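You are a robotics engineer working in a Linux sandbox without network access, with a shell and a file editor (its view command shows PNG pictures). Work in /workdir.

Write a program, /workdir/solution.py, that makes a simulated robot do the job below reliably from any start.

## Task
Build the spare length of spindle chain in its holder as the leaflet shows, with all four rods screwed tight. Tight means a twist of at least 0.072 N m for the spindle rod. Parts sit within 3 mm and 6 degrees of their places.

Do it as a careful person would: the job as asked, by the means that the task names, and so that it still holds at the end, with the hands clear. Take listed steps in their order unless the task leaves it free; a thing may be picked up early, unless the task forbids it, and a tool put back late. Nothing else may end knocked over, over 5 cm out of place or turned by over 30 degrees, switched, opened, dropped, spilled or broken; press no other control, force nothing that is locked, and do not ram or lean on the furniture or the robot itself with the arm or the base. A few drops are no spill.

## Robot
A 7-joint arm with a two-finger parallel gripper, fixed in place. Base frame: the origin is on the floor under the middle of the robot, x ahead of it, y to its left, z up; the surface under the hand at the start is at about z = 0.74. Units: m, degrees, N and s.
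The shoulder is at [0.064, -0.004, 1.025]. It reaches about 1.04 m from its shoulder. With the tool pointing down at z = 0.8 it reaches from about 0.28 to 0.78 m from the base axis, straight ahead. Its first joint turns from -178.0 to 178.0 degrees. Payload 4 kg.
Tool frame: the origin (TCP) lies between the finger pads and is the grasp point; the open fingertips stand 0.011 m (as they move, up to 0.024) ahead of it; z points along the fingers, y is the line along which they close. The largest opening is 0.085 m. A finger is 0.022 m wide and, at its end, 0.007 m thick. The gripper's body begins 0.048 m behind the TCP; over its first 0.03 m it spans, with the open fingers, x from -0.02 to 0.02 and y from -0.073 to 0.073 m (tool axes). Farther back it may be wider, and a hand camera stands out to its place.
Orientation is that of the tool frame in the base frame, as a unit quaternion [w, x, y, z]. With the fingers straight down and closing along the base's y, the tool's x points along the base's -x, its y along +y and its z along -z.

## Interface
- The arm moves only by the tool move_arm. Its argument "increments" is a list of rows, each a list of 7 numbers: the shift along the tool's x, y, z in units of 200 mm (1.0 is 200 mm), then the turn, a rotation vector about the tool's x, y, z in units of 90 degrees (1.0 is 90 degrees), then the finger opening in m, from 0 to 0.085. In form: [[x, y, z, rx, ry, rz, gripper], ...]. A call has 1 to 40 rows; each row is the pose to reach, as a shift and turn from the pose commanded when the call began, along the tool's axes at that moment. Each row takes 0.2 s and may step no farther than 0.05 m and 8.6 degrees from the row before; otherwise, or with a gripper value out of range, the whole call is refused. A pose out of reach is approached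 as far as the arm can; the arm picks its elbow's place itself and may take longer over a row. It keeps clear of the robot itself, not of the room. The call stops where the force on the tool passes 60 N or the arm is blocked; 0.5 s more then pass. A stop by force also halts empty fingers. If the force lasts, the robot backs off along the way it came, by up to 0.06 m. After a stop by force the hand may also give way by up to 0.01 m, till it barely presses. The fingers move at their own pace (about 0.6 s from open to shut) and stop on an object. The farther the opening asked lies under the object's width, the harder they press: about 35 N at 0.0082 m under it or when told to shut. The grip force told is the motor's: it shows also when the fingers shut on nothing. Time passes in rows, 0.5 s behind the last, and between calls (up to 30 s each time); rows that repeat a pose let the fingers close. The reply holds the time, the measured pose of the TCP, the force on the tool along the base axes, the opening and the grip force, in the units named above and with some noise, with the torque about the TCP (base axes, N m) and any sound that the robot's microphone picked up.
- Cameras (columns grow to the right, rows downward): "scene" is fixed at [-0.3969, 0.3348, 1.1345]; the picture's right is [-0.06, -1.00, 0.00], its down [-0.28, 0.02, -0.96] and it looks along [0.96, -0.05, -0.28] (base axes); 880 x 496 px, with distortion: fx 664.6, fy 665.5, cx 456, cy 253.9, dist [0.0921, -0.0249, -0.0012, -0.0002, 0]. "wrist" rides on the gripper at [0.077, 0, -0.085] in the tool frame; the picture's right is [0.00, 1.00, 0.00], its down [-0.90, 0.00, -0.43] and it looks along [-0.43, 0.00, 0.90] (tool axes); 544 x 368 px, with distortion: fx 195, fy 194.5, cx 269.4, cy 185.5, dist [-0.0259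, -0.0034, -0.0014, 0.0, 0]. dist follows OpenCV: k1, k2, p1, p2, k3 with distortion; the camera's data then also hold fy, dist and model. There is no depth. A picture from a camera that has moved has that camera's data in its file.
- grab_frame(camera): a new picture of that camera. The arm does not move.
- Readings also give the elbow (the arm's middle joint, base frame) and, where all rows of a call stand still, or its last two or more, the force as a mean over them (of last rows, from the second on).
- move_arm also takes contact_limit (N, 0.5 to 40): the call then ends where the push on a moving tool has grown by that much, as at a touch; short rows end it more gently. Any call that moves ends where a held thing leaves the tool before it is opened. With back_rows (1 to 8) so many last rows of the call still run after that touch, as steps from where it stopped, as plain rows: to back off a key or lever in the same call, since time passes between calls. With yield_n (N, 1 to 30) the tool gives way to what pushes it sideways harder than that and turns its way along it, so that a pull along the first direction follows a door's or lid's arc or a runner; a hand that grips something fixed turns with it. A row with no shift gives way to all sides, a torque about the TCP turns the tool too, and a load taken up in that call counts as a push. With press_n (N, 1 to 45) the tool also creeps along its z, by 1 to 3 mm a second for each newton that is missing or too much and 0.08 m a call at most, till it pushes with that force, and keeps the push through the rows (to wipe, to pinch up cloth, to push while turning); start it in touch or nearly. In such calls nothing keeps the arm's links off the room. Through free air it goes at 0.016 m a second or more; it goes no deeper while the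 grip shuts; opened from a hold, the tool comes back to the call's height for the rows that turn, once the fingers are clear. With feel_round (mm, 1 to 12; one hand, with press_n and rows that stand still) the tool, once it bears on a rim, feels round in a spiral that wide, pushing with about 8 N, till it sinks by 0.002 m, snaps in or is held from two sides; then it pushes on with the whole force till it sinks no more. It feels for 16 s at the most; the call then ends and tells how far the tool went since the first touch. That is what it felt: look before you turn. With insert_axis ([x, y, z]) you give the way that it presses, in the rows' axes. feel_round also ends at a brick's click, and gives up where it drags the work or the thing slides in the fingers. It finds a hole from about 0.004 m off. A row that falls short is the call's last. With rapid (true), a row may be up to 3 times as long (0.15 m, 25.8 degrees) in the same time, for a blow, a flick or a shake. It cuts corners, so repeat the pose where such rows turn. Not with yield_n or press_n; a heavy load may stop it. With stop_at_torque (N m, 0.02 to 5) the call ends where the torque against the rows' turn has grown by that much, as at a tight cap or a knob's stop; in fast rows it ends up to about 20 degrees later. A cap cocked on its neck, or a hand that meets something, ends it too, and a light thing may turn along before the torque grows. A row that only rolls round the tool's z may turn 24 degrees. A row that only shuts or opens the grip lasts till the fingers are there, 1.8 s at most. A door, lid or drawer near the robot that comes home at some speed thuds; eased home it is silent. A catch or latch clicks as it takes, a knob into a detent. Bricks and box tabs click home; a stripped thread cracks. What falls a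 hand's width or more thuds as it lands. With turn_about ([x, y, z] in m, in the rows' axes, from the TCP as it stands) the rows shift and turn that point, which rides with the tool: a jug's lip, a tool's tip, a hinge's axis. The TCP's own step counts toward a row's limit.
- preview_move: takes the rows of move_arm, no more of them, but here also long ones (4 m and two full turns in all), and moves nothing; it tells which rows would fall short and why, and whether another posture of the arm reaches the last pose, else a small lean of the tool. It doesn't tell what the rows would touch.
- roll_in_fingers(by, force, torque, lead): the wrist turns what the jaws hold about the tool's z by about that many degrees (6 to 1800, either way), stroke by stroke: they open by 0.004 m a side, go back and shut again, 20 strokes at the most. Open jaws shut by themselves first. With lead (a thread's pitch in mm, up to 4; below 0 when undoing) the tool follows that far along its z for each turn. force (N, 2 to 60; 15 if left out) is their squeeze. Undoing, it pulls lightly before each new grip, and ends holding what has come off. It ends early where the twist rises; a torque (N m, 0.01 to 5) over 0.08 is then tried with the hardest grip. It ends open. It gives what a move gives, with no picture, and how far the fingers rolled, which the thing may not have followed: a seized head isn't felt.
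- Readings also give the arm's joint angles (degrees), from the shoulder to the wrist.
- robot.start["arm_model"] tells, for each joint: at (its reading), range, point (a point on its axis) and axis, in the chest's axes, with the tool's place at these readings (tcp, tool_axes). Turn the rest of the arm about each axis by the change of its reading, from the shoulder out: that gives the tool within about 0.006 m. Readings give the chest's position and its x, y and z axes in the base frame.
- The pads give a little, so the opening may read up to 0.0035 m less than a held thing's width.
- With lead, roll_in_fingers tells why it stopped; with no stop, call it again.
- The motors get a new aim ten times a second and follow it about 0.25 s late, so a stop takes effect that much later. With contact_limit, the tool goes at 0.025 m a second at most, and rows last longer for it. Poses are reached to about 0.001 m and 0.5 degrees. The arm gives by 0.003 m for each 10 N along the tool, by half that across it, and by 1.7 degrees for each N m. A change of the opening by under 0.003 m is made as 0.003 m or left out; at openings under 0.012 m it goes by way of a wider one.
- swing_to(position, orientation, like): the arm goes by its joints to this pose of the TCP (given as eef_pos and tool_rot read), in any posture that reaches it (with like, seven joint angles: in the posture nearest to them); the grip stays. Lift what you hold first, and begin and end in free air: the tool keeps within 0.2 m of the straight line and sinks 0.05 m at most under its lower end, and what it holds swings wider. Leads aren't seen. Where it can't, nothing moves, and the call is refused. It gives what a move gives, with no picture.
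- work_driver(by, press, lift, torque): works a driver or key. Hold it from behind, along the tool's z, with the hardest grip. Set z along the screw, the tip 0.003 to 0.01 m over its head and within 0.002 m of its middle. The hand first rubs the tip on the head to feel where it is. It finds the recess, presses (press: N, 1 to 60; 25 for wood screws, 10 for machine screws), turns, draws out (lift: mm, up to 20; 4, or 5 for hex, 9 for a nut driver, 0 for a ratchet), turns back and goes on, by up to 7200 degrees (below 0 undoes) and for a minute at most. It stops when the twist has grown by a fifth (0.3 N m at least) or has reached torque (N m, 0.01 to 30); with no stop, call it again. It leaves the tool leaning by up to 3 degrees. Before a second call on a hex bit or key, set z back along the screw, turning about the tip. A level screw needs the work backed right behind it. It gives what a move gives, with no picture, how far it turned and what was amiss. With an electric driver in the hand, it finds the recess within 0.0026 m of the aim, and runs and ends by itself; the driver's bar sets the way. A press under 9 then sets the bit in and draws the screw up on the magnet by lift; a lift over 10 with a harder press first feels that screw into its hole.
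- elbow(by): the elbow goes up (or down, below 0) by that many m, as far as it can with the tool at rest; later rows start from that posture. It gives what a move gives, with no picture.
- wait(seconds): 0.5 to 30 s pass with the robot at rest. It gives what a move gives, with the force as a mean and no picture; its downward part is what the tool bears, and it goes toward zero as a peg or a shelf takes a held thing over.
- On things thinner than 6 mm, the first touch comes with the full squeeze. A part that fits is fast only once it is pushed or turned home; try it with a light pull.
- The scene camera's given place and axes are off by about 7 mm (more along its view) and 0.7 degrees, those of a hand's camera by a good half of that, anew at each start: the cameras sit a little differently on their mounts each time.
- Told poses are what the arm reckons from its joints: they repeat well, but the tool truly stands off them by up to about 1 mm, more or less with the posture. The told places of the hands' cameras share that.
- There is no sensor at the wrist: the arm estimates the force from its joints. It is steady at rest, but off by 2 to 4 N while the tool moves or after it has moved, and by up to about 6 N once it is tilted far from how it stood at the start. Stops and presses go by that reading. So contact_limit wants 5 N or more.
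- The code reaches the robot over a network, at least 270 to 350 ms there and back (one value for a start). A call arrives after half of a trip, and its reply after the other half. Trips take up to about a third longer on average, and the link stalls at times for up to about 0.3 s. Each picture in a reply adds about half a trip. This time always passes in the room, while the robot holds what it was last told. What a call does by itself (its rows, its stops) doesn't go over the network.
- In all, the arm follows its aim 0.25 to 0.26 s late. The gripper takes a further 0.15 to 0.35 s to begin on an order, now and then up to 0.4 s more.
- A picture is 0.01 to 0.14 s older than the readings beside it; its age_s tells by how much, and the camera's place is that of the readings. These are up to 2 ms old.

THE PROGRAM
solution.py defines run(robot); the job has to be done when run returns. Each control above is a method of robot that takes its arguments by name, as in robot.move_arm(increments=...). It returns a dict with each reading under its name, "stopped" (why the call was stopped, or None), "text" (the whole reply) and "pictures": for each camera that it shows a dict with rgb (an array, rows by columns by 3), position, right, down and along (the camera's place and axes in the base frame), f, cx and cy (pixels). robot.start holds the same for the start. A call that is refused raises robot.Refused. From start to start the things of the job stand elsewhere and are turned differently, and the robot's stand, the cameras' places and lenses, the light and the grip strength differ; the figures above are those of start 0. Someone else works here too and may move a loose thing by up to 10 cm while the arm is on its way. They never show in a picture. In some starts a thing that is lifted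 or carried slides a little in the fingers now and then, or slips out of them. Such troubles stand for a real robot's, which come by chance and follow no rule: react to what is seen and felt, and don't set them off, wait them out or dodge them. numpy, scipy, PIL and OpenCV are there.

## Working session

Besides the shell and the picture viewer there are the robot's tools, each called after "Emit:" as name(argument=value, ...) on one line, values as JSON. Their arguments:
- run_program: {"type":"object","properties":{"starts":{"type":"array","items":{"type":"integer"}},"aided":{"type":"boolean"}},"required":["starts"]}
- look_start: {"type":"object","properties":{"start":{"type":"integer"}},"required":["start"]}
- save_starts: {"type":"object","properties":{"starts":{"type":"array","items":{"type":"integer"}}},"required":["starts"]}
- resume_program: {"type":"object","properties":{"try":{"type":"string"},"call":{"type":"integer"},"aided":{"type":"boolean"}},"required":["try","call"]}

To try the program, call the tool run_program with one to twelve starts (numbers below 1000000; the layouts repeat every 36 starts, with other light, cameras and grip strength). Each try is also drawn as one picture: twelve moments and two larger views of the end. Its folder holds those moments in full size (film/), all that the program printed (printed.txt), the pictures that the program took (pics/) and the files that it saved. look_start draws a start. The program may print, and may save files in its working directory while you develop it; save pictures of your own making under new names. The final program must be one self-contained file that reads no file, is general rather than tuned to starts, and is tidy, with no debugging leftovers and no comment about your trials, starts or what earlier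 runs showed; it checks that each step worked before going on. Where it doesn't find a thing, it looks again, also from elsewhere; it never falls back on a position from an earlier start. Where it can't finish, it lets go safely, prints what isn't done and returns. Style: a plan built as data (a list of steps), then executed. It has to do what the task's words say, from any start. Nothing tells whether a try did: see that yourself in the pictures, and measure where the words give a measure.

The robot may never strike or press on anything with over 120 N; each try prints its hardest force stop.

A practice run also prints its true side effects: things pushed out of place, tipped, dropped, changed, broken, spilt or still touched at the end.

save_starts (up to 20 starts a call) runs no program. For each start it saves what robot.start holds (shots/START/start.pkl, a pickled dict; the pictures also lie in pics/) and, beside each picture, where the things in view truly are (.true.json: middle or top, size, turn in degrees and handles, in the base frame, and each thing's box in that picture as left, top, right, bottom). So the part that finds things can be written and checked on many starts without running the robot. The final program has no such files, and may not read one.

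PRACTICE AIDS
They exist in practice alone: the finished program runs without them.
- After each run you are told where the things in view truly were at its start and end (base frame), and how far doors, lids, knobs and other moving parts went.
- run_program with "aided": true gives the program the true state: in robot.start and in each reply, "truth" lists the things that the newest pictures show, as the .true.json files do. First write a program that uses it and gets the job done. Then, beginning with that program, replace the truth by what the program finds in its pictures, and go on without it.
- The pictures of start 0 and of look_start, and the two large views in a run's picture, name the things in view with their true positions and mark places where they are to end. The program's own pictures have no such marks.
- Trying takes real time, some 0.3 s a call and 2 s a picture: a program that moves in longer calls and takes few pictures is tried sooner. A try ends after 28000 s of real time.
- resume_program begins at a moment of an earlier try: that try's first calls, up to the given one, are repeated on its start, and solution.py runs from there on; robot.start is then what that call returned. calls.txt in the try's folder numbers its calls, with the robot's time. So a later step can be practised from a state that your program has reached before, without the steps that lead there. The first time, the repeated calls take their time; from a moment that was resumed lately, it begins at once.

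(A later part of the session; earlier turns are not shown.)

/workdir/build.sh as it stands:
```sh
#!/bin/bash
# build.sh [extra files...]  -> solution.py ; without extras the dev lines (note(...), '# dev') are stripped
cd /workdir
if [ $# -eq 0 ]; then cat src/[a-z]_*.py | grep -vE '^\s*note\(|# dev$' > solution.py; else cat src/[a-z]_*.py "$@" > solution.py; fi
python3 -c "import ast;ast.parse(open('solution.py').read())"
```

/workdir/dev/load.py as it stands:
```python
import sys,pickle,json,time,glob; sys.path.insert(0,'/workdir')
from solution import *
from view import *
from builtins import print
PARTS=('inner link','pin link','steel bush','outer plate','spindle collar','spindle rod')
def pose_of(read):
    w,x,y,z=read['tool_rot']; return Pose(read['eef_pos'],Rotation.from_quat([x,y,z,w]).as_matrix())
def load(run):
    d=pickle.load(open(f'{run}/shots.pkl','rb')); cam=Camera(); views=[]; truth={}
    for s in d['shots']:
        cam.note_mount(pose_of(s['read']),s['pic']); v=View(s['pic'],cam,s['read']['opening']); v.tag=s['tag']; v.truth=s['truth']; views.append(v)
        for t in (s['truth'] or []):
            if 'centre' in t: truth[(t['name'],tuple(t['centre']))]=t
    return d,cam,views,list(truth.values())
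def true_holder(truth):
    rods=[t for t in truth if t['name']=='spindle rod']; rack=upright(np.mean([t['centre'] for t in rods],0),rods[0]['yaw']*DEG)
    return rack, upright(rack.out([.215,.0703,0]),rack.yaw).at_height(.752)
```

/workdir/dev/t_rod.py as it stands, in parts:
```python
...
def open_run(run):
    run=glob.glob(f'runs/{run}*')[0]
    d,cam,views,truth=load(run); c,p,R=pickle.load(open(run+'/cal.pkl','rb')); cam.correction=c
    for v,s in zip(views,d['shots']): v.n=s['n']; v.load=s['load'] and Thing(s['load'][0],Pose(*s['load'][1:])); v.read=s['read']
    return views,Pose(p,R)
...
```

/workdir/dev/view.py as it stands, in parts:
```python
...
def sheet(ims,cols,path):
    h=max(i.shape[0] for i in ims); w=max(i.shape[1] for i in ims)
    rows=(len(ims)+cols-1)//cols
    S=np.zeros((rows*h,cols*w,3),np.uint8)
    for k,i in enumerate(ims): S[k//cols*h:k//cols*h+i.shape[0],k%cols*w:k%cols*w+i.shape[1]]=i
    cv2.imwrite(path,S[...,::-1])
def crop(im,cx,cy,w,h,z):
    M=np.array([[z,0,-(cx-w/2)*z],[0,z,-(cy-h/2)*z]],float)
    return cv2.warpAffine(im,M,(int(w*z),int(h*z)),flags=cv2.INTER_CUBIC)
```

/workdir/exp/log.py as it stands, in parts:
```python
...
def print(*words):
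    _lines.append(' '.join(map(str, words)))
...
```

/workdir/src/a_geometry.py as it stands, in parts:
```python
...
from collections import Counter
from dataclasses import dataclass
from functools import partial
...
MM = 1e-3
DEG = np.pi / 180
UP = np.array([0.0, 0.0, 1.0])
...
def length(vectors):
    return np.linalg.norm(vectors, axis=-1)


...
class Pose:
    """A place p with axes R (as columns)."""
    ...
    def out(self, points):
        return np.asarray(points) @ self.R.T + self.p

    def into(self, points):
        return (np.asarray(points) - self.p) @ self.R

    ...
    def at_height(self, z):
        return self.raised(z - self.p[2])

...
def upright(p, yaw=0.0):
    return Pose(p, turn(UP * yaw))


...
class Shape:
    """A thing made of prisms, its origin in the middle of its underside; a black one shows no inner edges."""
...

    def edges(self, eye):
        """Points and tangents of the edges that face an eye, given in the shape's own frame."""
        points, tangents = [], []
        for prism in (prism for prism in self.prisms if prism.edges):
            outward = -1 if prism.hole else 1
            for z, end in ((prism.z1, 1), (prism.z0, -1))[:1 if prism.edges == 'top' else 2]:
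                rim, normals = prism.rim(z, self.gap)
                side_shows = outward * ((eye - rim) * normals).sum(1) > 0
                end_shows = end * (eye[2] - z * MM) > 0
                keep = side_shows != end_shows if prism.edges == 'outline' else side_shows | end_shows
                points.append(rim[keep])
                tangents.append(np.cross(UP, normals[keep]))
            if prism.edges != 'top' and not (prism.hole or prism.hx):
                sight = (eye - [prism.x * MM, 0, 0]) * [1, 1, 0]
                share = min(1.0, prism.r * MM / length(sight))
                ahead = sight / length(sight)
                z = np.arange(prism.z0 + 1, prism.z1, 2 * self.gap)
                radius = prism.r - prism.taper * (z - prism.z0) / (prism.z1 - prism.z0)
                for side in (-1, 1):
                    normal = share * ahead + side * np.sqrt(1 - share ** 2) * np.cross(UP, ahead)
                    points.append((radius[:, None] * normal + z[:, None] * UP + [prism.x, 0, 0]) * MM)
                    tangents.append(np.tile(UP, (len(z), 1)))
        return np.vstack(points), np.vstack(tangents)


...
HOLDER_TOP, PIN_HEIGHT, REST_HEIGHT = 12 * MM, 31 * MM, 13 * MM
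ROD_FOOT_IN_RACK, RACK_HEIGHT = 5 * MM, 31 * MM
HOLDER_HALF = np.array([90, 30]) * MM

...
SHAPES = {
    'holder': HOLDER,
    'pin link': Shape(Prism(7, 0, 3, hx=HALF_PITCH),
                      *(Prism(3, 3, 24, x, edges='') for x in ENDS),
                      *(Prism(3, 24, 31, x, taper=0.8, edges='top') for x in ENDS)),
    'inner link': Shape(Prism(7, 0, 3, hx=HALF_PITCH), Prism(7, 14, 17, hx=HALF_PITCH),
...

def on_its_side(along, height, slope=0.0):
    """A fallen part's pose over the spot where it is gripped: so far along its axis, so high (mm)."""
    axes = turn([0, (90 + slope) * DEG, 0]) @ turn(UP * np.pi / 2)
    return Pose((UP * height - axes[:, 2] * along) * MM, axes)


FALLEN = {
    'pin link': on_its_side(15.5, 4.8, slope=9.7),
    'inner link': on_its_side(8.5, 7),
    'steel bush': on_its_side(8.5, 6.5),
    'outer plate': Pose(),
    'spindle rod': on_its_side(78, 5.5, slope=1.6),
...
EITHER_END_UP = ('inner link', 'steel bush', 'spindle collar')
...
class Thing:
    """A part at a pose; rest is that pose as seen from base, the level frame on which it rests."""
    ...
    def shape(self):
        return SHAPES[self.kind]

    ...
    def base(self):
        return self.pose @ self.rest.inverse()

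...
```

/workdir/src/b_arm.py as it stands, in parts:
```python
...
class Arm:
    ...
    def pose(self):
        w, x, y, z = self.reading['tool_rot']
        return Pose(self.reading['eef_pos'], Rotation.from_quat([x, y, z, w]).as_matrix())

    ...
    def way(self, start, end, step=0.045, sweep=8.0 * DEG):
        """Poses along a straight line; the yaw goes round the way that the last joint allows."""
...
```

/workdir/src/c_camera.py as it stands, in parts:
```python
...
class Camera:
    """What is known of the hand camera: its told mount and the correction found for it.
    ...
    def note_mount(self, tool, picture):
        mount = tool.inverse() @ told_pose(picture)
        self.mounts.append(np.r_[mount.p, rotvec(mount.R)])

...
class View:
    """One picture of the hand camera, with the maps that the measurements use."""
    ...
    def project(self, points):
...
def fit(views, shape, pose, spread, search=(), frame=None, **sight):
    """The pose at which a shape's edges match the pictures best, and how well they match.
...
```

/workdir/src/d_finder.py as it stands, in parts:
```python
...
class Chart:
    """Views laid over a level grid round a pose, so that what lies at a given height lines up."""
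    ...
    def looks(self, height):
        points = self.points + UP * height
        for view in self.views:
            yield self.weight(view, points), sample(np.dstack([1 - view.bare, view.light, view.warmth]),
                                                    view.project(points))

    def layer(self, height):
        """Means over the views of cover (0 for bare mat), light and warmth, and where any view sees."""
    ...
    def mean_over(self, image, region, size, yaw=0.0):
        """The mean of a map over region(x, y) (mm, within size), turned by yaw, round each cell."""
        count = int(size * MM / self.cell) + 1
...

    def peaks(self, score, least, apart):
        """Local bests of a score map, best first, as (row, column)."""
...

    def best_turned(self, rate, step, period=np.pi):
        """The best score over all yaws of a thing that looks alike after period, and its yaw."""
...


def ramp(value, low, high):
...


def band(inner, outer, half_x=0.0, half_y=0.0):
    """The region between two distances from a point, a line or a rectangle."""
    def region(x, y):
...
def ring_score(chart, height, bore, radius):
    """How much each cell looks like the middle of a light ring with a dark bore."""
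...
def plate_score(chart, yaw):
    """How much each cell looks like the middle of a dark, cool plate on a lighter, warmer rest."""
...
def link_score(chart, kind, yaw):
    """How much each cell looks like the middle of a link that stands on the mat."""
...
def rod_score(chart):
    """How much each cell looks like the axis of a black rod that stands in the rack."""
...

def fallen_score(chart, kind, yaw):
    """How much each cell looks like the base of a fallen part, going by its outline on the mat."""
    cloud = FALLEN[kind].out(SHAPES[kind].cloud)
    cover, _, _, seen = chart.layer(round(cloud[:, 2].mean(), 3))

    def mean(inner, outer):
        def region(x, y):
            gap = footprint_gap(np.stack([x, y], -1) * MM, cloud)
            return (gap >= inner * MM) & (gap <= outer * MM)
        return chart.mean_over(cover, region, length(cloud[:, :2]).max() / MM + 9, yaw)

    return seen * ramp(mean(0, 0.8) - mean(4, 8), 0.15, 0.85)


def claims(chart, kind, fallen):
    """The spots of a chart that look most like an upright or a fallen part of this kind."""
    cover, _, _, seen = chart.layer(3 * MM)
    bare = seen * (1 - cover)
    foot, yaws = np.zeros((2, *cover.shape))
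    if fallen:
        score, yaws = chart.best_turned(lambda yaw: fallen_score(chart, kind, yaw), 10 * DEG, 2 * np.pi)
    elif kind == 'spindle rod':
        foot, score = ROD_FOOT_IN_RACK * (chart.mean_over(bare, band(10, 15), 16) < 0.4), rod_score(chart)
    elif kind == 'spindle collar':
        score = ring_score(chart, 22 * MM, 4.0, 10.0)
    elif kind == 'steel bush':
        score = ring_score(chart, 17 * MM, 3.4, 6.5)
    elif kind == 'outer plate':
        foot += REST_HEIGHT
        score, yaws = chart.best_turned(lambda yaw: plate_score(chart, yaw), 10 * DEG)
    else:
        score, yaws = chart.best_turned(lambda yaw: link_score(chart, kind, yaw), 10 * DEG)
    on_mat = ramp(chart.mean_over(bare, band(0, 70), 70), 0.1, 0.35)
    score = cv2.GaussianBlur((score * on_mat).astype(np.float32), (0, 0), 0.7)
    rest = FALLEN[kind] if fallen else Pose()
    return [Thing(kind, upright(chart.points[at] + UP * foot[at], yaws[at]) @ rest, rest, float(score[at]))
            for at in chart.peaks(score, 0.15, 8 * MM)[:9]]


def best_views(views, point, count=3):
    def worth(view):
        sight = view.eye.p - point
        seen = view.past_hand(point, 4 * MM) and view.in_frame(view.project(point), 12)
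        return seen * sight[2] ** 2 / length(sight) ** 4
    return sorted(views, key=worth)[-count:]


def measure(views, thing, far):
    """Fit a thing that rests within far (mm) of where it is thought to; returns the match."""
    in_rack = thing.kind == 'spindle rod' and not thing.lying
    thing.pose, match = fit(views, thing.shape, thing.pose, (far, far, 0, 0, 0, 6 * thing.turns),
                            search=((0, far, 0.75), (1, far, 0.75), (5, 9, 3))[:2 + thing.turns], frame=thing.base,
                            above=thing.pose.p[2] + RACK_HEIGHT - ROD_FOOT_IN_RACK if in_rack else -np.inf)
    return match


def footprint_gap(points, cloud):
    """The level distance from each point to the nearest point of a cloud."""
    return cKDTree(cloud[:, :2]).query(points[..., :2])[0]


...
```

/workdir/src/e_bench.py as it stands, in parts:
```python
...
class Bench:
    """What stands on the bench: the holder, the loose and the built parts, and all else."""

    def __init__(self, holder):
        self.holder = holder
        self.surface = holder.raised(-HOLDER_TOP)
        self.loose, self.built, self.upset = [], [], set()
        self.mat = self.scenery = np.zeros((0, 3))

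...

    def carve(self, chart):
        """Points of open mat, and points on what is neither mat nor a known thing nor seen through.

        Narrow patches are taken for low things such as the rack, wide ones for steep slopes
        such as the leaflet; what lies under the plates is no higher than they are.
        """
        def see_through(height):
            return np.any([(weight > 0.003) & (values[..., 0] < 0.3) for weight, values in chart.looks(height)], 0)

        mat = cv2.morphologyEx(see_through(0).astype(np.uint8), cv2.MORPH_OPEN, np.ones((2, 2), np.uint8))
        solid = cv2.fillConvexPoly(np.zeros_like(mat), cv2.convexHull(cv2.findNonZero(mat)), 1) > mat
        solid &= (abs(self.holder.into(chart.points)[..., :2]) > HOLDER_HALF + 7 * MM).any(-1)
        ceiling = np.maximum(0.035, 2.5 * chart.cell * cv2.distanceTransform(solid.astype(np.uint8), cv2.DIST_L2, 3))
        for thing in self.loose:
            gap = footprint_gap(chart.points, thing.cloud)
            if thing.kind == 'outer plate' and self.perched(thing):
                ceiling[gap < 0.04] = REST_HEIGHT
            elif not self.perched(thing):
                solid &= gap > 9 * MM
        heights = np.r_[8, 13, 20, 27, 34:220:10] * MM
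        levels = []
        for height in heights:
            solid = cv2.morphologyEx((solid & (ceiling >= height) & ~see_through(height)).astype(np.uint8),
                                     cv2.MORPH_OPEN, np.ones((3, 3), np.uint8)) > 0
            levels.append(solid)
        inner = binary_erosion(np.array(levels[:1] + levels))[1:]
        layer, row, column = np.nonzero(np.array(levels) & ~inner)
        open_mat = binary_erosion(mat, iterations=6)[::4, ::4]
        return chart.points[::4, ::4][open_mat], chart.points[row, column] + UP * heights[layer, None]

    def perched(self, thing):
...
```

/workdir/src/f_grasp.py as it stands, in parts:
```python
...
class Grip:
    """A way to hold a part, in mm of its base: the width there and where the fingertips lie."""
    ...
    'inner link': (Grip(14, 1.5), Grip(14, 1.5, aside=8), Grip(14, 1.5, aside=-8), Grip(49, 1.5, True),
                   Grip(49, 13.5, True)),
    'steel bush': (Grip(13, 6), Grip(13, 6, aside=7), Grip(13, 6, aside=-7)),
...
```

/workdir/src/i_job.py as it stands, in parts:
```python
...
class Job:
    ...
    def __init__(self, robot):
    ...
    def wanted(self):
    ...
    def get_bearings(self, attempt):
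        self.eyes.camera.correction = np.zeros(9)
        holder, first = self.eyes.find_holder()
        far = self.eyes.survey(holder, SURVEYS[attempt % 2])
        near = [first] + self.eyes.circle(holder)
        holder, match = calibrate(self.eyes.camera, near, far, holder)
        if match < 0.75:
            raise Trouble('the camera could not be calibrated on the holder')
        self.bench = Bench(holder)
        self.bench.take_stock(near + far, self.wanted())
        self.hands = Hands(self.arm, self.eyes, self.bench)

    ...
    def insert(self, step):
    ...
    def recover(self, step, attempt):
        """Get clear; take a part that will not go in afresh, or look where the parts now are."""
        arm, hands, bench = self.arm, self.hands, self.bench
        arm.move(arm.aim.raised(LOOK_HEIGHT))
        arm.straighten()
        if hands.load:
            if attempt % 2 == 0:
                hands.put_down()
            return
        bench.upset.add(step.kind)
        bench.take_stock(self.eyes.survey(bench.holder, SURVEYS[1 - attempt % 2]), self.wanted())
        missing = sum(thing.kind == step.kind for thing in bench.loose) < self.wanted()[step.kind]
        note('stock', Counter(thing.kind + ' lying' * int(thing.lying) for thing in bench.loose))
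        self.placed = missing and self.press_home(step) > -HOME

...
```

```bash
cd /workdir; python3 - <<'E'
def sub(path, old, new):
    s=open(path).read(); assert s.count(old)==1,(path,old,s.count(old)); open(path,'w').write(s.replace(old,new))
def between(path, a, b, new):
    s=open(path).read(); i=s.index(a); j=s.index(b,i) if b else len(s); open(path,'w').write(s[:i]+new+s[j:])
between('src/d_finder.py','def fallen_score','def best_views','''def standing_claims(chart, kind):
    """The spots of a chart that look most like a part of this kind as it is laid out."""
    cover, _, _, seen = chart.layer(3 * MM)
    bare = seen * (1 - cover)
    foot, yaws = np.zeros((2, *cover.shape))
    if kind == 'spindle rod':
        foot, score = ROD_FOOT_IN_RACK * (chart.mean_over(bare, band(10, 15), 16) < 0.4), rod_score(chart)
    elif kind == 'spindle collar':
        score = ring_score(chart, 22 * MM, 4.0, 10.0)
    elif kind == 'steel bush':
        score = ring_score(chart, 17 * MM, 3.4, 6.5)
    elif kind == 'outer plate':
        foot += REST_HEIGHT
        score, yaws = chart.best_turned(lambda yaw: plate_score(chart, yaw), 10 * DEG)
    else:
        score, yaws = chart.best_turned(lambda yaw: link_score(chart, kind, yaw), 10 * DEG)
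    on_mat = ramp(chart.mean_over(bare, band(0, 70), 70), 0.1, 0.35)
    score = cv2.GaussianBlur((score * on_mat).astype(np.float32), (0, 0), 0.7)
    return [Thing(kind, upright(chart.points[at] + UP * foot[at], yaws[at]), score=score[at])
            for at in chart.peaks(score, 0.15, 8 * MM)[:9]]


def dropped_claims(chart, before, kind, rest, lift):
    """The spots that differ from an earlier chart by the outline of a part that rests so, lift high."""
    cloud = rest.out(SHAPES[kind].cloud)
    (cover, light, _, seen), (old_cover, old_light, _, _) = (
        each.layer(round(lift + cloud[:, 2].mean(), 3)) for each in (chart, before))
    change = seen * np.clip(np.maximum(cover - old_cover, 1.5 * abs(light - old_light)), 0, 1)

    def mean(inner, outer, yaw):
        def region(x, y):
            gap = footprint_gap(np.stack([x, y], -1) * MM, cloud) / MM
            return (gap >= inner) & (gap <= outer)
        return chart.mean_over(change, region, length(cloud[:, :2]).max() / MM + 10, yaw)

    score, yaws = chart.best_turned(lambda yaw: ramp(mean(0, 1, yaw) - mean(5, 9, yaw), 0.05, 0.7), 10 * DEG)
    middle = Pose(-(cloud.min(0) + cloud.max(0)) / 2 * [1, 1, 0])
    return [Thing(kind, upright(chart.points[at] + UP * lift, yaws[at] + flip) @ middle @ rest, rest, score[at])
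            for at in chart.peaks(score, 0.15, 12 * MM)[:5] for flip in (0, np.pi)[:1 + (kind not in EITHER_END_UP)]]


''')
sub('src/d_finder.py','''    cloud = rest.out(SHAPES[kind].cloud)
''','''    cloud = rest.out(SHAPES[kind].cloud)
    middle = Pose(-(cloud.min(0) + cloud.max(0)) / 2 * [1, 1, 0])
    cloud = middle.out(cloud)
''')
sub('src/d_finder.py','''    middle = Pose(-(cloud.min(0) + cloud.max(0)) / 2 * [1, 1, 0])
    return [Thing''','''    return [Thing''')
between('src/d_finder.py','def footprint_gap',None,'''def measure_propped(views, thing):
    """Fit a thing that lies on or leans against something, so that its height and slope are unknown."""
    reach = thing.shape.cloud.max() / MM
    for share in (1, 0.3):
        search = np.array([(0, 3 + reach / 20, 1.5), (1, 3, 1.5), (2, 9, 1.5), (4, 24, 300 / max(reach, 40)), (5, 6, 3)])
        search = [(int(axis), far * share, step * share) for axis, far, step in search[:3 + 2 * thing.turns]]
        thing.pose, match = fit(views, thing.shape, thing.pose, (5, 5, 10, 8 * (not thing.shape.round), 25 * thing.turns, 6 * thing.turns),
                                search, thing.base)
    return match


def footprint_gap(points, cloud):
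    """The level distance from each point to the nearest point of a cloud."""
    return cKDTree(cloud[:, :2]).query(points[..., :2])[0]


def candidates(chart, before, kind):
    """What might be a part of this kind, measured and rated; with a chart from before, dropped ones too."""
    rests = [FALLEN[kind]] + [Pose()] * (kind not in ('outer plate', 'spindle rod')) if before else []
    on_mat = standing_claims(chart, kind) + [thing for rest in rests for thing in dropped_claims(chart, before, kind, rest, 0)]
    propped = [thing for rest in rests for thing in dropped_claims(chart, before, kind, rest, 11 * MM)]
    for thing in on_mat + propped:
        views = best_views(chart.views, thing.base.p)
        match = 0.85 * measure_propped(views, thing) if thing in propped else measure(views, thing, 3)
        thing.score = np.sqrt(thing.score) * match * (0.7 if kind == 'steel bush' else 1)
        if match > 0.4:
            yield thing
''')
between('src/e_bench.py','        self.loose, self.built, self.upset','    def carve','''        self.loose, self.built, self.upset, self.missed = [], [], set(), []
        self.mat = self.scenery = np.zeros((0, 3))
        self.first_views = views

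    def take_stock(self, views, wanted):
        """Find the wanted number of parts of each kind, and what else is in the way."""
        chart, before = (Chart(each, self.surface, 0.5, 0.32, 1.25 * MM) for each in (views, self.first_views))
        found = [thing for thing in self.loose if measure(best_views(views, thing.base.p), thing, 1.5) > 0.6]
        for kind in wanted:
            for thing in candidates(chart, before if kind in self.upset else None, kind):
                thing.score /= 1 + sum(length(thing.pose.p - other.pose.p) < 8 * MM for other in self.missed)
                if (abs(self.holder.into(thing.base.p)[:2]) > (CHAIN_HALF if self.perched(thing) else HOLDER_HALF)).any():
                    found.append(thing)
        self.loose = []
        for thing in sorted(found, key=lambda thing: -thing.score):
            if (thing.score > 0.15 and self.count(thing.kind) < wanted[thing.kind]
                    and all(footprint_gap(thing.cloud, other.cloud).min() > 2 * MM for other in self.loose)):
                self.loose.append(thing)
        self.mat, self.scenery = self.carve(Chart(views, self.surface, 0.6, 0.45, 4 * MM))

    def count(self, kind):
        return sum(thing.kind == kind for thing in self.loose)

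''')
sub('src/e_bench.py','def __init__(self, holder):','def __init__(self, holder, views):')
sub('src/e_bench.py','elif not self.perched(thing):','elif thing.lying or not self.perched(thing):')
sub('src/a_geometry.py','HOLDER_HALF = np.array([90, 30]) * MM','HOLDER_HALF, CHAIN_HALF = np.array([(90, 30), (66, 12)]) * MM')
sub('src/i_job.py','self.bench = Bench(holder)','self.bench = Bench(holder, far)')
sub('src/i_job.py',"missing = sum(thing.kind == step.kind for thing in bench.loose) <","missing = bench.count(step.kind) <")
sub('src/f_grasp.py','Grip(49, 13.5, True)','Grip(49, 12.2, True)')
E
./build.sh exp/log.py; cd dev; cat > t_drop.py <<'E'
from t_rod import *
import re,itertools
def groups(run):
    r=glob.glob(f'runs/{run}*')[0]
    d=pickle.load(open(r+'/shots.pkl','rb')); c,p,R=pickle.load(open(r+'/cal.pkl','rb')); cam=Camera(); cam.correction=c
    for s in d['shots']: cam.note_mount(pose_of(s['read']),s['pic'])
    def V(ss): return [View(s['pic'],cam,s['read']['opening']) for s in ss]
    first=[s for s in d['shots'] if s['tag']=='']
    yield Pose(p,R),V(first),V(first[1:-5])
    for tag,g in itertools.groupby([s for s in d['shots'] if s['tag']],key=lambda s:(s['tag'],s['read']['opening']>.083 and s['read']['eef_pos'][2]>.93)):
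        g=list(g)
        if tag[1] and len(g)>=8:
            for gg in ([g] if len(g) in(8,15) else [g[:8],g[8:]] if len(g)==23 else []):
                yield tag[0].split(' at')[0],gg[-1]['n'],V(gg),{(t['name'],tuple(t['centre'])):t for s in gg for t in s['truth'] if t['name'] in PARTS}.values()
def centre(t): return t.pose.out([0,0,t.shape.cloud[:,2].max()/2])
if __name__=='__main__':
  for run in sys.argv[1].split(','):
    G=groups(run); h,allv,far=next(G); b=Bench(h,far)
    for kind,n,views,truth in G:
        if sys.argv[2:] and str(n) not in sys.argv[2:]: continue
        t0=time.time(); chart,before=(Chart(e,b.surface,.5,.32,1.25*MM) for e in (views,far))
        C=sorted(candidates(chart,before,kind),key=lambda t:-t.score)
        print(run,n,kind,len(views),'%.0fs'%(time.time()-t0),[(t['centre'],t['tilt']) for t in truth if t['name']==kind and (t['tilt']>3 or kind=='outer plate')])
        shown=[]
        for t in C:
            e=min([(length(centre(t)-q['centre'])/MM,q['tilt']) for q in truth if q['name']==kind] or [(99,0)])
            if e[0]<3 and e[1]<3 and kind!='outer plate': shown.append(t); continue
            if len(shown)<9 and (e[0]<15 or all(footprint_gap(t.cloud,o.cloud).min()>2*MM for o in shown)):
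                shown.append(t); print('    %.2f'%t.score,np.round(centre(t),3),'tilt %.0f'%(np.arccos(t.pose.R[2,2])/DEG),'lift %.1f'%((t.base.p[2]-b.surface.p[2])/MM),'err %.1f'%e[0])
E
(python3 t_drop.py 020_start7 > /tmp/g0 2>&1 &  python3 t_drop.py 020_start11 > /tmp/g1 2>&1; wait); cat /tmp/g0 /tmp/g1
```

```text
020_start7 64 spindle collar 8 10s [([0.558, 0.366, 0.749], 90)]
    0.55 [0.557 0.366 0.75 ] tilt 90 lift 0.0 err 1.1
    0.43 [0.558 0.366 0.757] tilt 89 lift 7.0 err 7.8
    0.37 [0.558 0.368 0.751] tilt 0 lift 0.0 err 2.4
020_start7 125 inner link 8 23s []
    0.71 [0.372 0.209 0.748] tilt 0 lift 0.0 err 276.4
    0.20 [0.422 0.329 0.748] tilt 0 lift 0.0 err 226.2
020_start7 174 pin link 8 24s [([0.436, 0.347, 0.757], 81)]
    0.45 [0.326 0.342 0.771] tilt 4 lift 15.3 err 100.5
    0.37 [0.435 0.35  0.751] tilt 98 lift 6.3 err 7.0
    0.35 [0.393 0.55  0.755] tilt 0 lift 0.0 err 207.7
    0.32 [0.34  0.519 0.755] tilt 0 lift 0.0 err 196.6
    0.32 [0.434 0.348 0.745] tilt 100 lift 0.0 err 12.7
    0.32 [0.427 0.349 0.755] tilt 0 lift 0.0 err 9.1
    0.32 [0.427 0.349 0.755] tilt 0 lift 0.0 err 9.2
020_start7 208 pin link 15 28s [([0.436, 0.347, 0.757], 81)]
    0.45 [0.325 0.343 0.755] tilt 0 lift 0.0 err 100.2
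    0.44 [ 0.569 -0.074  0.747] tilt 91 lift 4.0 err 427.0
    0.44 [0.265 0.693 0.759] tilt 86 lift 14.8 err 386.0
    0.39 [0.255 0.196 0.745] tilt 100 lift 0.0 err 214.3
    0.37 [0.422 0.849 0.757] tilt 74 lift 12.9 err 502.5
    0.35 [0.365 0.518 0.755] tilt 0 lift 0.0 err 185.5
    0.35 [0.972 0.242 0.755] tilt 0 lift 0.0 err 546.3
    0.34 [0.333 0.549 0.755] tilt 0 lift 0.0 err 226.5
020_start7 255 outer plate 8 16s [([0.399, 0.502, 0.741], 0), ([0.377, 0.561, 0.754], 0)]
    0.71 [0.377 0.562 0.754] tilt 0 lift 13.0 err 1.4
    0.56 [0.326 0.341 0.756] tilt 11 lift 15.2 err 177.1
    0.49 [0.383 0.284 0.741] tilt 0 lift 0.0 err 218.7
020_start7 301 spindle rod 8 49s [([0.514, 0.332, 0.746], 91)]
    0.75 [0.514 0.332 0.746] tilt 92 lift 0.0 err 0.4
    0.53 [0.514 0.332 0.745] tilt 91 lift -0.3 err 0.8
    0.47 [0.515 0.333 0.746] tilt 92 lift 0.0 err 1.7
    0.38 [0.219 0.264 0.811] tilt 0 lift 5.0 err 309.9
    0.35 [0.318 0.161 0.811] tilt 0 lift 5.0 err 267.9
    0.35 [0.515 0.333 0.746] tilt 87 lift 0.9 err 1.9
020_start7 337 spindle rod 15 55s [([0.514, 0.332, 0.746], 91)]
    0.75 [0.514 0.332 0.746] tilt 92 lift 0.0 err 0.4
    0.43 [0.23  0.251 0.811] tilt 0 lift 5.0 err 303.0
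    0.41 [0.515 0.334 0.746] tilt 92 lift 0.0 err 2.3
    0.40 [0.421 0.86  0.751] tilt 93 lift 5.4 err 536.4
    0.38 [0.284 0.199 0.811] tilt 0 lift 5.0 err 273.9
    0.37 [0.09  0.531 0.754] tilt 106 lift 5.9 err 467.9
020_start7 362 spindle rod 8 48s [([0.514, 0.332, 0.746], 91)]
    0.78 [0.514 0.332 0.746] tilt 92 lift 0.0 err 0.4
    0.55 [0.514 0.332 0.745] tilt 91 lift -0.1 err 0.6
    0.48 [0.516 0.333 0.746] tilt 92 lift 0.0 err 2.2
    0.35 [0.516 0.334 0.746] tilt 87 lift 1.1 err 2.2
    0.35 [0.219 0.263 0.811] tilt 0 lift 5.0 err 310.2
020_start11 63 steel bush 8 10s [([0.305, 0.386, 0.746], 90)]
    0.39 [0.367 0.031 0.756] tilt 114 lift 9.0 err 168.6
    0.38 [0.394 0.008 0.763] tilt 114 lift 16.4 err 201.9
    0.35 [0.304 0.386 0.747] tilt 90 lift 0.0 err 1.9
    0.32 [0.46  0.22  0.749] tilt 0 lift 0.0 err 164.8
    0.29 [0.444 0.252 0.749] tilt 0 lift 0.0 err 159.7
    0.23 [ 0.567 -0.005  0.749] tilt 0 lift 0.0 err 328.8
    0.20 [0.31  0.317 0.749] tilt 0 lift 0.0 err 69.3
    0.17 [0.602 0.334 0.749] tilt 0 lift 0.0 err 301.2
020_start11 97 steel bush 15 11s [([0.305, 0.386, 0.746], 90)]
    0.59 [0.369 0.022 0.747] tilt 90 lift 0.0 err 177.9
    0.30 [0.46  0.22  0.749] tilt 0 lift 0.0 err 164.5
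    0.28 [0.445 0.253 0.749] tilt 0 lift 0.0 err 161.2
    0.15 [0.747 0.266 0.749] tilt 0 lift 0.0 err 455.1
    0.13 [0.603 0.332 0.749] tilt 0 lift 0.0 err 303.0
    0.12 [0.32  0.318 0.749] tilt 0 lift 0.0 err 70.1
    0.12 [ 0.568 -0.003  0.749] tilt 0 lift 0.0 err 328.8
020_start11 117 steel bush 8 11s [([0.305, 0.386, 0.746], 90)]
    0.42 [0.36  0.032 0.747] tilt 114 lift 0.1 err 164.1
    0.37 [0.395 0.003 0.756] tilt 114 lift 9.6 err 206.4
    0.34 [0.304 0.387 0.747] tilt 90 lift 0.0 err 2.1
    0.34 [0.46  0.221 0.749] tilt 0 lift 0.0 err 164.6
    0.32 [0.444 0.252 0.749] tilt 0 lift 0.0 err 159.9
    0.30 [0.305 0.384 0.757] tilt 155 lift 13.5 err 11.2
    0.22 [ 0.568 -0.006  0.749] tilt 0 lift 0.0 err 330.3
    0.20 [0.31  0.317 0.749] tilt 0 lift 0.0 err 69.4
020_start11 210 pin link 8 23s [([0.316, 0.442, 0.747], 90)]
    0.44 [0.317 0.443 0.746] tilt 100 lift 0.0 err 1.7
    0.35 [0.32  0.44  0.746] tilt 100 lift 0.0 err 4.7
    0.34 [0.317 0.442 0.747] tilt 92 lift 1.7 err 0.9
    0.31 [0.395 0.476 0.756] tilt 0 lift 0.0 err 86.6
    0.31 [0.261 0.124 0.748] tilt 75 lift 3.5 err 323.2
020_start11 244 pin link 15 25s [([0.316, 0.442, 0.747], 90)]
    0.44 [0.316 0.442 0.746] tilt 100 lift 0.0 err 1.5
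    0.37 [0.365 0.446 0.756] tilt 0 lift 0.0 err 50.2
    0.35 [0.973 0.168 0.756] tilt 0 lift 0.0 err 711.7
    0.34 [0.334 0.477 0.756] tilt 0 lift 0.0 err 40.3
    0.34 [0.321 0.44  0.746] tilt 100 lift 0.0 err 5.4
    0.33 [0.182 0.214 0.763] tilt 7 lift 6.8 err 264.6
020_start11 291 outer plate 8 17s [([0.36, 0.434, 0.749], 19), ([0.38, 0.488, 0.754], 0)]
    0.70 [0.38  0.487 0.755] tilt 0 lift 13.0 err 1.6
    0.46 [0.349 0.246 0.742] tilt 0 lift 0.0 err 188.6
    0.22 [0.157 0.228 0.755] tilt 0 lift 13.0 err 289.4
020_start11 334 spindle rod 8 53s [([0.512, 0.253, 0.754], 84)]
    0.55 [0.513 0.251 0.754] tilt 84 lift 9.5 err 2.0
    0.38 [0.306 0.1   0.812] tilt 0 lift 5.0 err 263.0
    0.34 [0.515 0.253 0.752] tilt 97 lift 4.9 err 3.7
020_start11 373 spindle rod 15 55s [([0.512, 0.253, 0.754], 84)]
    0.38 [0.126 0.27  0.747] tilt 92 lift 0.0 err 386.0
    0.34 [0.535 0.27  0.747] tilt 92 lift 0.0 err 29.2
    0.33 [0.223 0.194 0.812] tilt 0 lift 5.0 err 300.1
    0.32 [0.097 0.464 0.754] tilt 106 lift 5.1 err 465.7
    0.32 [0.287 0.654 0.759] tilt 101 lift 10.1 err 460.4
    0.31 [0.342 0.078 0.761] tilt 109 lift 11.5 err 243.6
020_start11 393 spindle rod 8 50s [([0.512, 0.253, 0.754], 84)]
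    0.57 [0.513 0.251 0.754] tilt 84 lift 8.9 err 2.0
    0.40 [0.522 0.258 0.747] tilt 92 lift 0.0 err 13.4
    0.35 [0.516 0.254 0.751] tilt 93 lift 4.3 err 5.2
```

```bash
cd /workdir/dev; cat > t_tmp.py <<'E'
from t_rod import *
ims=[]
for run,kind,pos,ns in (('020_start11','bush',(0.305, 0.386, 0.746),(65,119,-63,-63)),('020_start11','pin',(0.316, 0.442, 0.747),(-210,-210)),('020_start7','pin',(0.436, 0.347, 0.757),(-174,-174)),('020_start7','pl',(0.399, 0.502, 0.741),(-255,-255)),('020_start11','pl',(0.36, 0.434, 0.749),(-291,-291))):
    views,holder=open_run(run); k=0
    for n in ns:
        if n>0: v=[v for v in views if v.n==n][0]
        else: v=best_views([v for v in views if v.n<=-n][-8:],np.array(pos))[::-1][k]; k+=1
        c=v.project(np.array(pos)); ims.append(crop(v.rgb,int(c[0]),int(c[1]),64,64,5))
    del views
sheet(ims,4,'pics/a.png')
E
python3 t_tmp.py
```

```text
(no output)
```

View /workdir/pics/a.png

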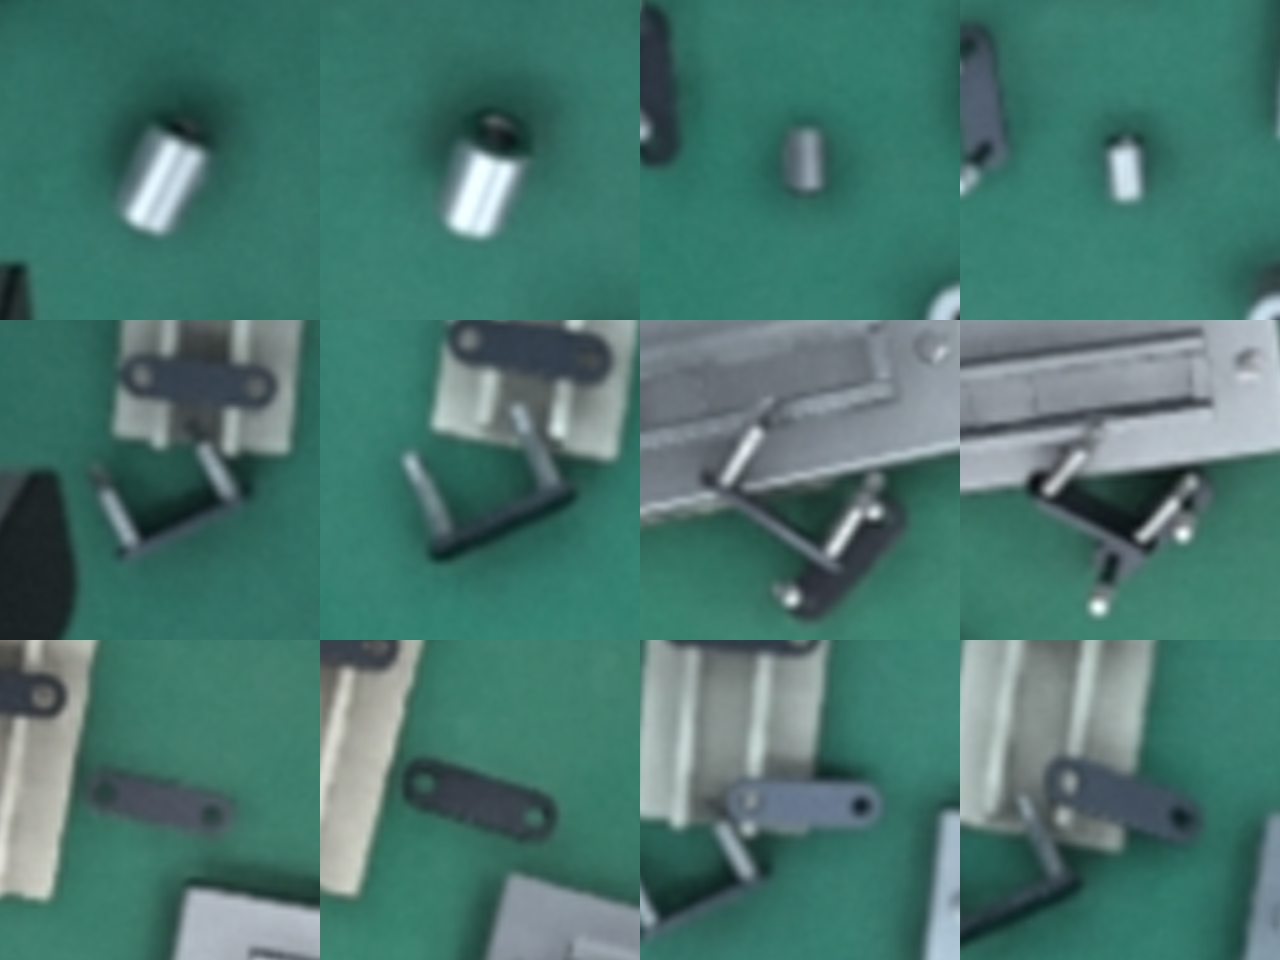

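```bash
cd /workdir; cat > /tmp/ed.py <<'E'
def sub(path, old, new):
    path='/workdir/'+path; s=open(path).read(); assert s.count(old)==1,(path,old,s.count(old)); open(path,'w').write(s.replace(old,new))
def between(path, a, b, new):
    path='/workdir/'+path; s=open(path).read(); i=s.index(a); j=s.index(b,i) if b else len(s); open(path,'w').write(s[:i]+new+s[j:])
E
python3 - <<'E'
import sys; sys.path.insert(0,'/tmp'); from ed import *
sub('src/a_geometry.py','from dataclasses import dataclass','from dataclasses import dataclass, replace')
sub('src/a_geometry.py','''    def edges(self, eye):''','''    def outlined(self):
        prisms = (replace(prism, edges='' if prism.hole else 'outline') for prism in self.prisms)
        return Shape(*prisms, gap=self.gap, black=self.black)

    def edges(self, eye):''')
sub('src/a_geometry.py','''

def on_its_side(''','''LYING_SHAPES = {kind: shape.outlined() for kind, shape in SHAPES.items()}


def on_its_side(''')
sub('src/a_geometry.py','        return SHAPES[self.kind]','        return (LYING_SHAPES if self.lying else SHAPES)[self.kind]')
between('src/d_finder.py','def dropped_claims','def best_views','''def dropped_claims(now, before, kind, rest, lift):
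    """The spots where two charts from the same viewpoints differ by a part that rests so, lift high."""
    cloud = rest.out(SHAPES[kind].cloud)
    middle = Pose(-(cloud.min(0) + cloud.max(0)) / 2 * [1, 1, 0])
    cloud, height = middle.out(cloud), lift + cloud[:, 2].mean()
    total, weights = 0, 1e-6
    for (weight, new), (old_weight, old) in zip(now.looks(height), before.looks(height)):
        weight = np.minimum(weight, old_weight)
        change = np.maximum(new[..., 0] - old[..., 0], 1.5 * abs(new[..., 1] - old[..., 1]))
        total, weights = total + weight * np.log(np.clip(change, 0.1, 1)), weights + weight
    change = np.exp(total / weights) * (weights > 0.01)

    def mean(inner, outer, yaw):
        def region(x, y):
            gap = footprint_gap(np.stack([x, y], -1) * MM, cloud) / MM
            return (gap >= inner) & (gap <= outer)
        return now.mean_over(change, region, length(cloud[:, :2]).max() / MM + 10, yaw)

    score, yaws = now.best_turned(lambda yaw: ramp(mean(0, 1, yaw) - mean(5, 9, yaw), 0.05, 0.6), 10 * DEG, 2 * np.pi)
    flips = (0, np.pi) if kind in ('pin link', 'spindle rod') and rest.lean else (0,)
    return [Thing(kind, upright(now.points[at] + UP * lift, yaws[at] + flip) @ middle @ rest, rest, score[at])
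            for at in now.peaks(score, 0.15, 12 * MM)[:6] for flip in flips]


''')
between('src/d_finder.py','def candidates',None,'''def rated(views, claims, measure):
    """Those of the claims that the edges in the views bear out, measured and scored."""
    for thing in claims:
        match = measure(best_views(views, thing.base.p), thing)
        thing.score = np.sqrt(thing.score) * match * (0.7 if thing.kind == 'steel bush' else 1)
        if match > 0.4:
            yield thing


def dropped_parts(views, old_views, kind, near):
    """What may be a part that has dropped near a pose on the mat, lying free or propped on something."""
    now, before = (Chart(each, near, 0.2, 0.2, 1.25 * MM) for each in (views[:len(old_views)], old_views))
    for rest in [FALLEN[kind]] + [Pose()] * (kind not in ('outer plate', 'spindle rod')):
        yield from rated(views, dropped_claims(now, before, kind, rest, 0), measure)
        yield from rated(views, dropped_claims(now, before, kind, rest, 11 * MM), measure_propped)
''')
sub('src/d_finder.py','def measure(views, thing, far):','def measure(views, thing, far=3):')
sub('src/d_finder.py','''search, thing.base)
    return match''','''search, thing.base)
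    return 0.85 * match''')
between('src/e_bench.py','        chart, before = (Chart','        self.loose = []','''        chart = Chart(views, self.surface, 0.5, 0.32, 1.25 * MM)
        found = [thing for thing in self.loose if measure(best_views(views, thing.base.p), thing, 1.5) > 0.6]
        for kind in wanted:
            found += rated(views, standing_claims(chart, kind), measure)
            if kind in self.upset:
                found += dropped_parts(views, self.first_views, kind, upright(self.upset[kind]).at_height(self.surface.p[2]))
        for thing in found:
            thing.score /= 1 + sum(length(thing.pose.p - other.pose.p) < 8 * MM for other in self.missed)
            thing.score *= (abs(self.holder.into(thing.base.p)[:2]) > CHAIN_HALF).any()
''')
sub('src/e_bench.py','[], [], set(), []','[], [], {}, []')
E
./build.sh exp/log.py; cd dev; python3 - <<'E'
s=open('t_drop.py').read()
s=s.replace("for gg in ([g] if len(g) in(8,15) else [g[:8],g[8:]] if len(g)==23 else []):","for gg in ([g] if len(g)==8 else [g[:8]] if len(g)==23 else []):")
s=s.replace("chart,before=(Chart(e,b.surface,.5,.32,1.25*MM) for e in (views,far))","at=min(drops,key=lambda d:abs(d[0]-n))[1]")
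s=s.replace("candidates(chart,before,kind)","dropped_parts(views,far,kind,upright(at).at_height(b.surface.p[2]))")
s=s.replace("b=Bench(h,far)","b=Bench(h,far); drops=[(int(m[1]),np.array(m[2].split(),float)) for m in re.finditer(r'(\\d+) dropped at \\[(.*?)\\]',open(glob.glob(f'runs/{run}*')[0]+'/log.txt').read())]")
s=s.replace("if e[0]<3 and e[1]<3 and kind!='outer plate': shown.append(t); continue","pass").replace("len(shown)<9","len(shown)<5")
open('t_drop.py','w').write(s)
E
(python3 t_drop.py 020_start7 > /tmp/g0 2>&1 &  python3 t_drop.py 020_start11 > /tmp/g1 2>&1; wait); cat /tmp/g0 /tmp/g1
```

```text
020_start7 64 spindle collar 8 4s [([0.558, 0.366, 0.749], 90)]
    0.88 [0.557 0.367 0.75 ] tilt 90 lift 0.0 err 1.5
    0.67 [0.557 0.367 0.75 ] tilt 88 lift 0.4 err 1.7
020_start7 125 inner link 8 16s []
    0.76 [0.227 0.445 0.748] tilt 0 lift 0.0 err 0.9
    0.58 [0.227 0.445 0.749] tilt 1 lift 0.9 err 1.4
    0.46 [0.226 0.445 0.747] tilt 90 lift 0.0 err 1.9
    0.41 [0.227 0.445 0.748] tilt 84 lift 1.7 err 0.7
    0.22 [0.236 0.451 0.754] tilt 22 lift 5.9 err 12.5
020_start7 174 pin link 8 18s [([0.436, 0.347, 0.757], 81)]
    0.45 [0.326 0.342 0.771] tilt 3 lift 15.3 err 100.6
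    0.37 [0.435 0.349 0.75 ] tilt 99 lift 5.9 err 7.0
    0.33 [0.433 0.35  0.745] tilt 100 lift 0.0 err 13.0
    0.29 [0.427 0.354 0.755] tilt 0 lift 0.0 err 11.6
020_start7 255 outer plate 8 6s [([0.399, 0.502, 0.741], 0), ([0.377, 0.561, 0.754], 0)]
    0.59 [0.326 0.341 0.756] tilt 11 lift 15.2 err 177.2
    0.57 [0.399 0.503 0.741] tilt 0 lift 0.0 err 1.0
    0.23 [0.424 0.348 0.742] tilt 28 lift 1.3 err 155.8
020_start7 301 spindle rod 8 54s [([0.514, 0.332, 0.746], 91)]
    0.76 [0.514 0.332 0.746] tilt 92 lift 0.0 err 0.4
    0.55 [0.514 0.332 0.745] tilt 91 lift -0.3 err 0.8
    0.47 [0.515 0.333 0.746] tilt 92 lift 0.0 err 1.6
    0.35 [0.515 0.333 0.746] tilt 87 lift 1.0 err 1.9
020_start7 362 spindle rod 8 43s [([0.514, 0.332, 0.746], 91)]
    0.78 [0.514 0.332 0.746] tilt 92 lift 0.0 err 0.4
    0.57 [0.514 0.332 0.745] tilt 91 lift -0.1 err 0.6
    0.48 [0.515 0.333 0.746] tilt 92 lift 0.0 err 2.1
    0.35 [0.515 0.334 0.746] tilt 87 lift 1.4 err 2.2
020_start11 63 steel bush 8 3s [([0.305, 0.386, 0.746], 90)]
    0.32 [0.305 0.385 0.747] tilt 90 lift 0.0 err 1.4
    0.26 [0.304 0.387 0.748] tilt 81 lift 1.1 err 2.6
020_start11 117 steel bush 8 4s [([0.305, 0.386, 0.746], 90)]
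    0.31 [0.305 0.385 0.747] tilt 90 lift 0.0 err 1.7
    0.25 [0.304 0.386 0.748] tilt 88 lift 1.1 err 2.6
    0.16 [0.116 0.281 0.757] tilt 74 lift 10.4 err 206.8
020_start11 210 pin link 8 20s [([0.316, 0.442, 0.747], 90)]
    0.53 [0.317 0.443 0.746] tilt 100 lift 0.0 err 1.7
    0.42 [0.317 0.442 0.748] tilt 91 lift 2.4 err 1.1
    0.35 [0.316 0.44  0.746] tilt 100 lift 0.0 err 2.4
020_start11 291 outer plate 8 7s [([0.36, 0.434, 0.749], 19), ([0.38, 0.488, 0.754], 0)]
    0.51 [0.349 0.246 0.742] tilt 0 lift 0.0 err 188.7
    0.30 [0.357 0.432 0.742] tilt 0 lift 0.0 err 7.4
020_start11 334 spindle rod 8 36s [([0.512, 0.253, 0.754], 84)]
    0.62 [0.513 0.251 0.754] tilt 84 lift 9.5 err 2.0
    0.51 [0.513 0.251 0.747] tilt 92 lift 0.0 err 7.7
    0.37 [0.509 0.257 0.747] tilt 92 lift 0.0 err 9.2
020_start11 393 spindle rod 8 33s [([0.512, 0.253, 0.754], 84)]
    0.64 [0.513 0.251 0.754] tilt 84 lift 9.0 err 1.9
    0.46 [0.513 0.251 0.747] tilt 92 lift 0.0 err 7.7
    0.37 [0.509 0.257 0.747] tilt 92 lift 0.0 err 9.1
```

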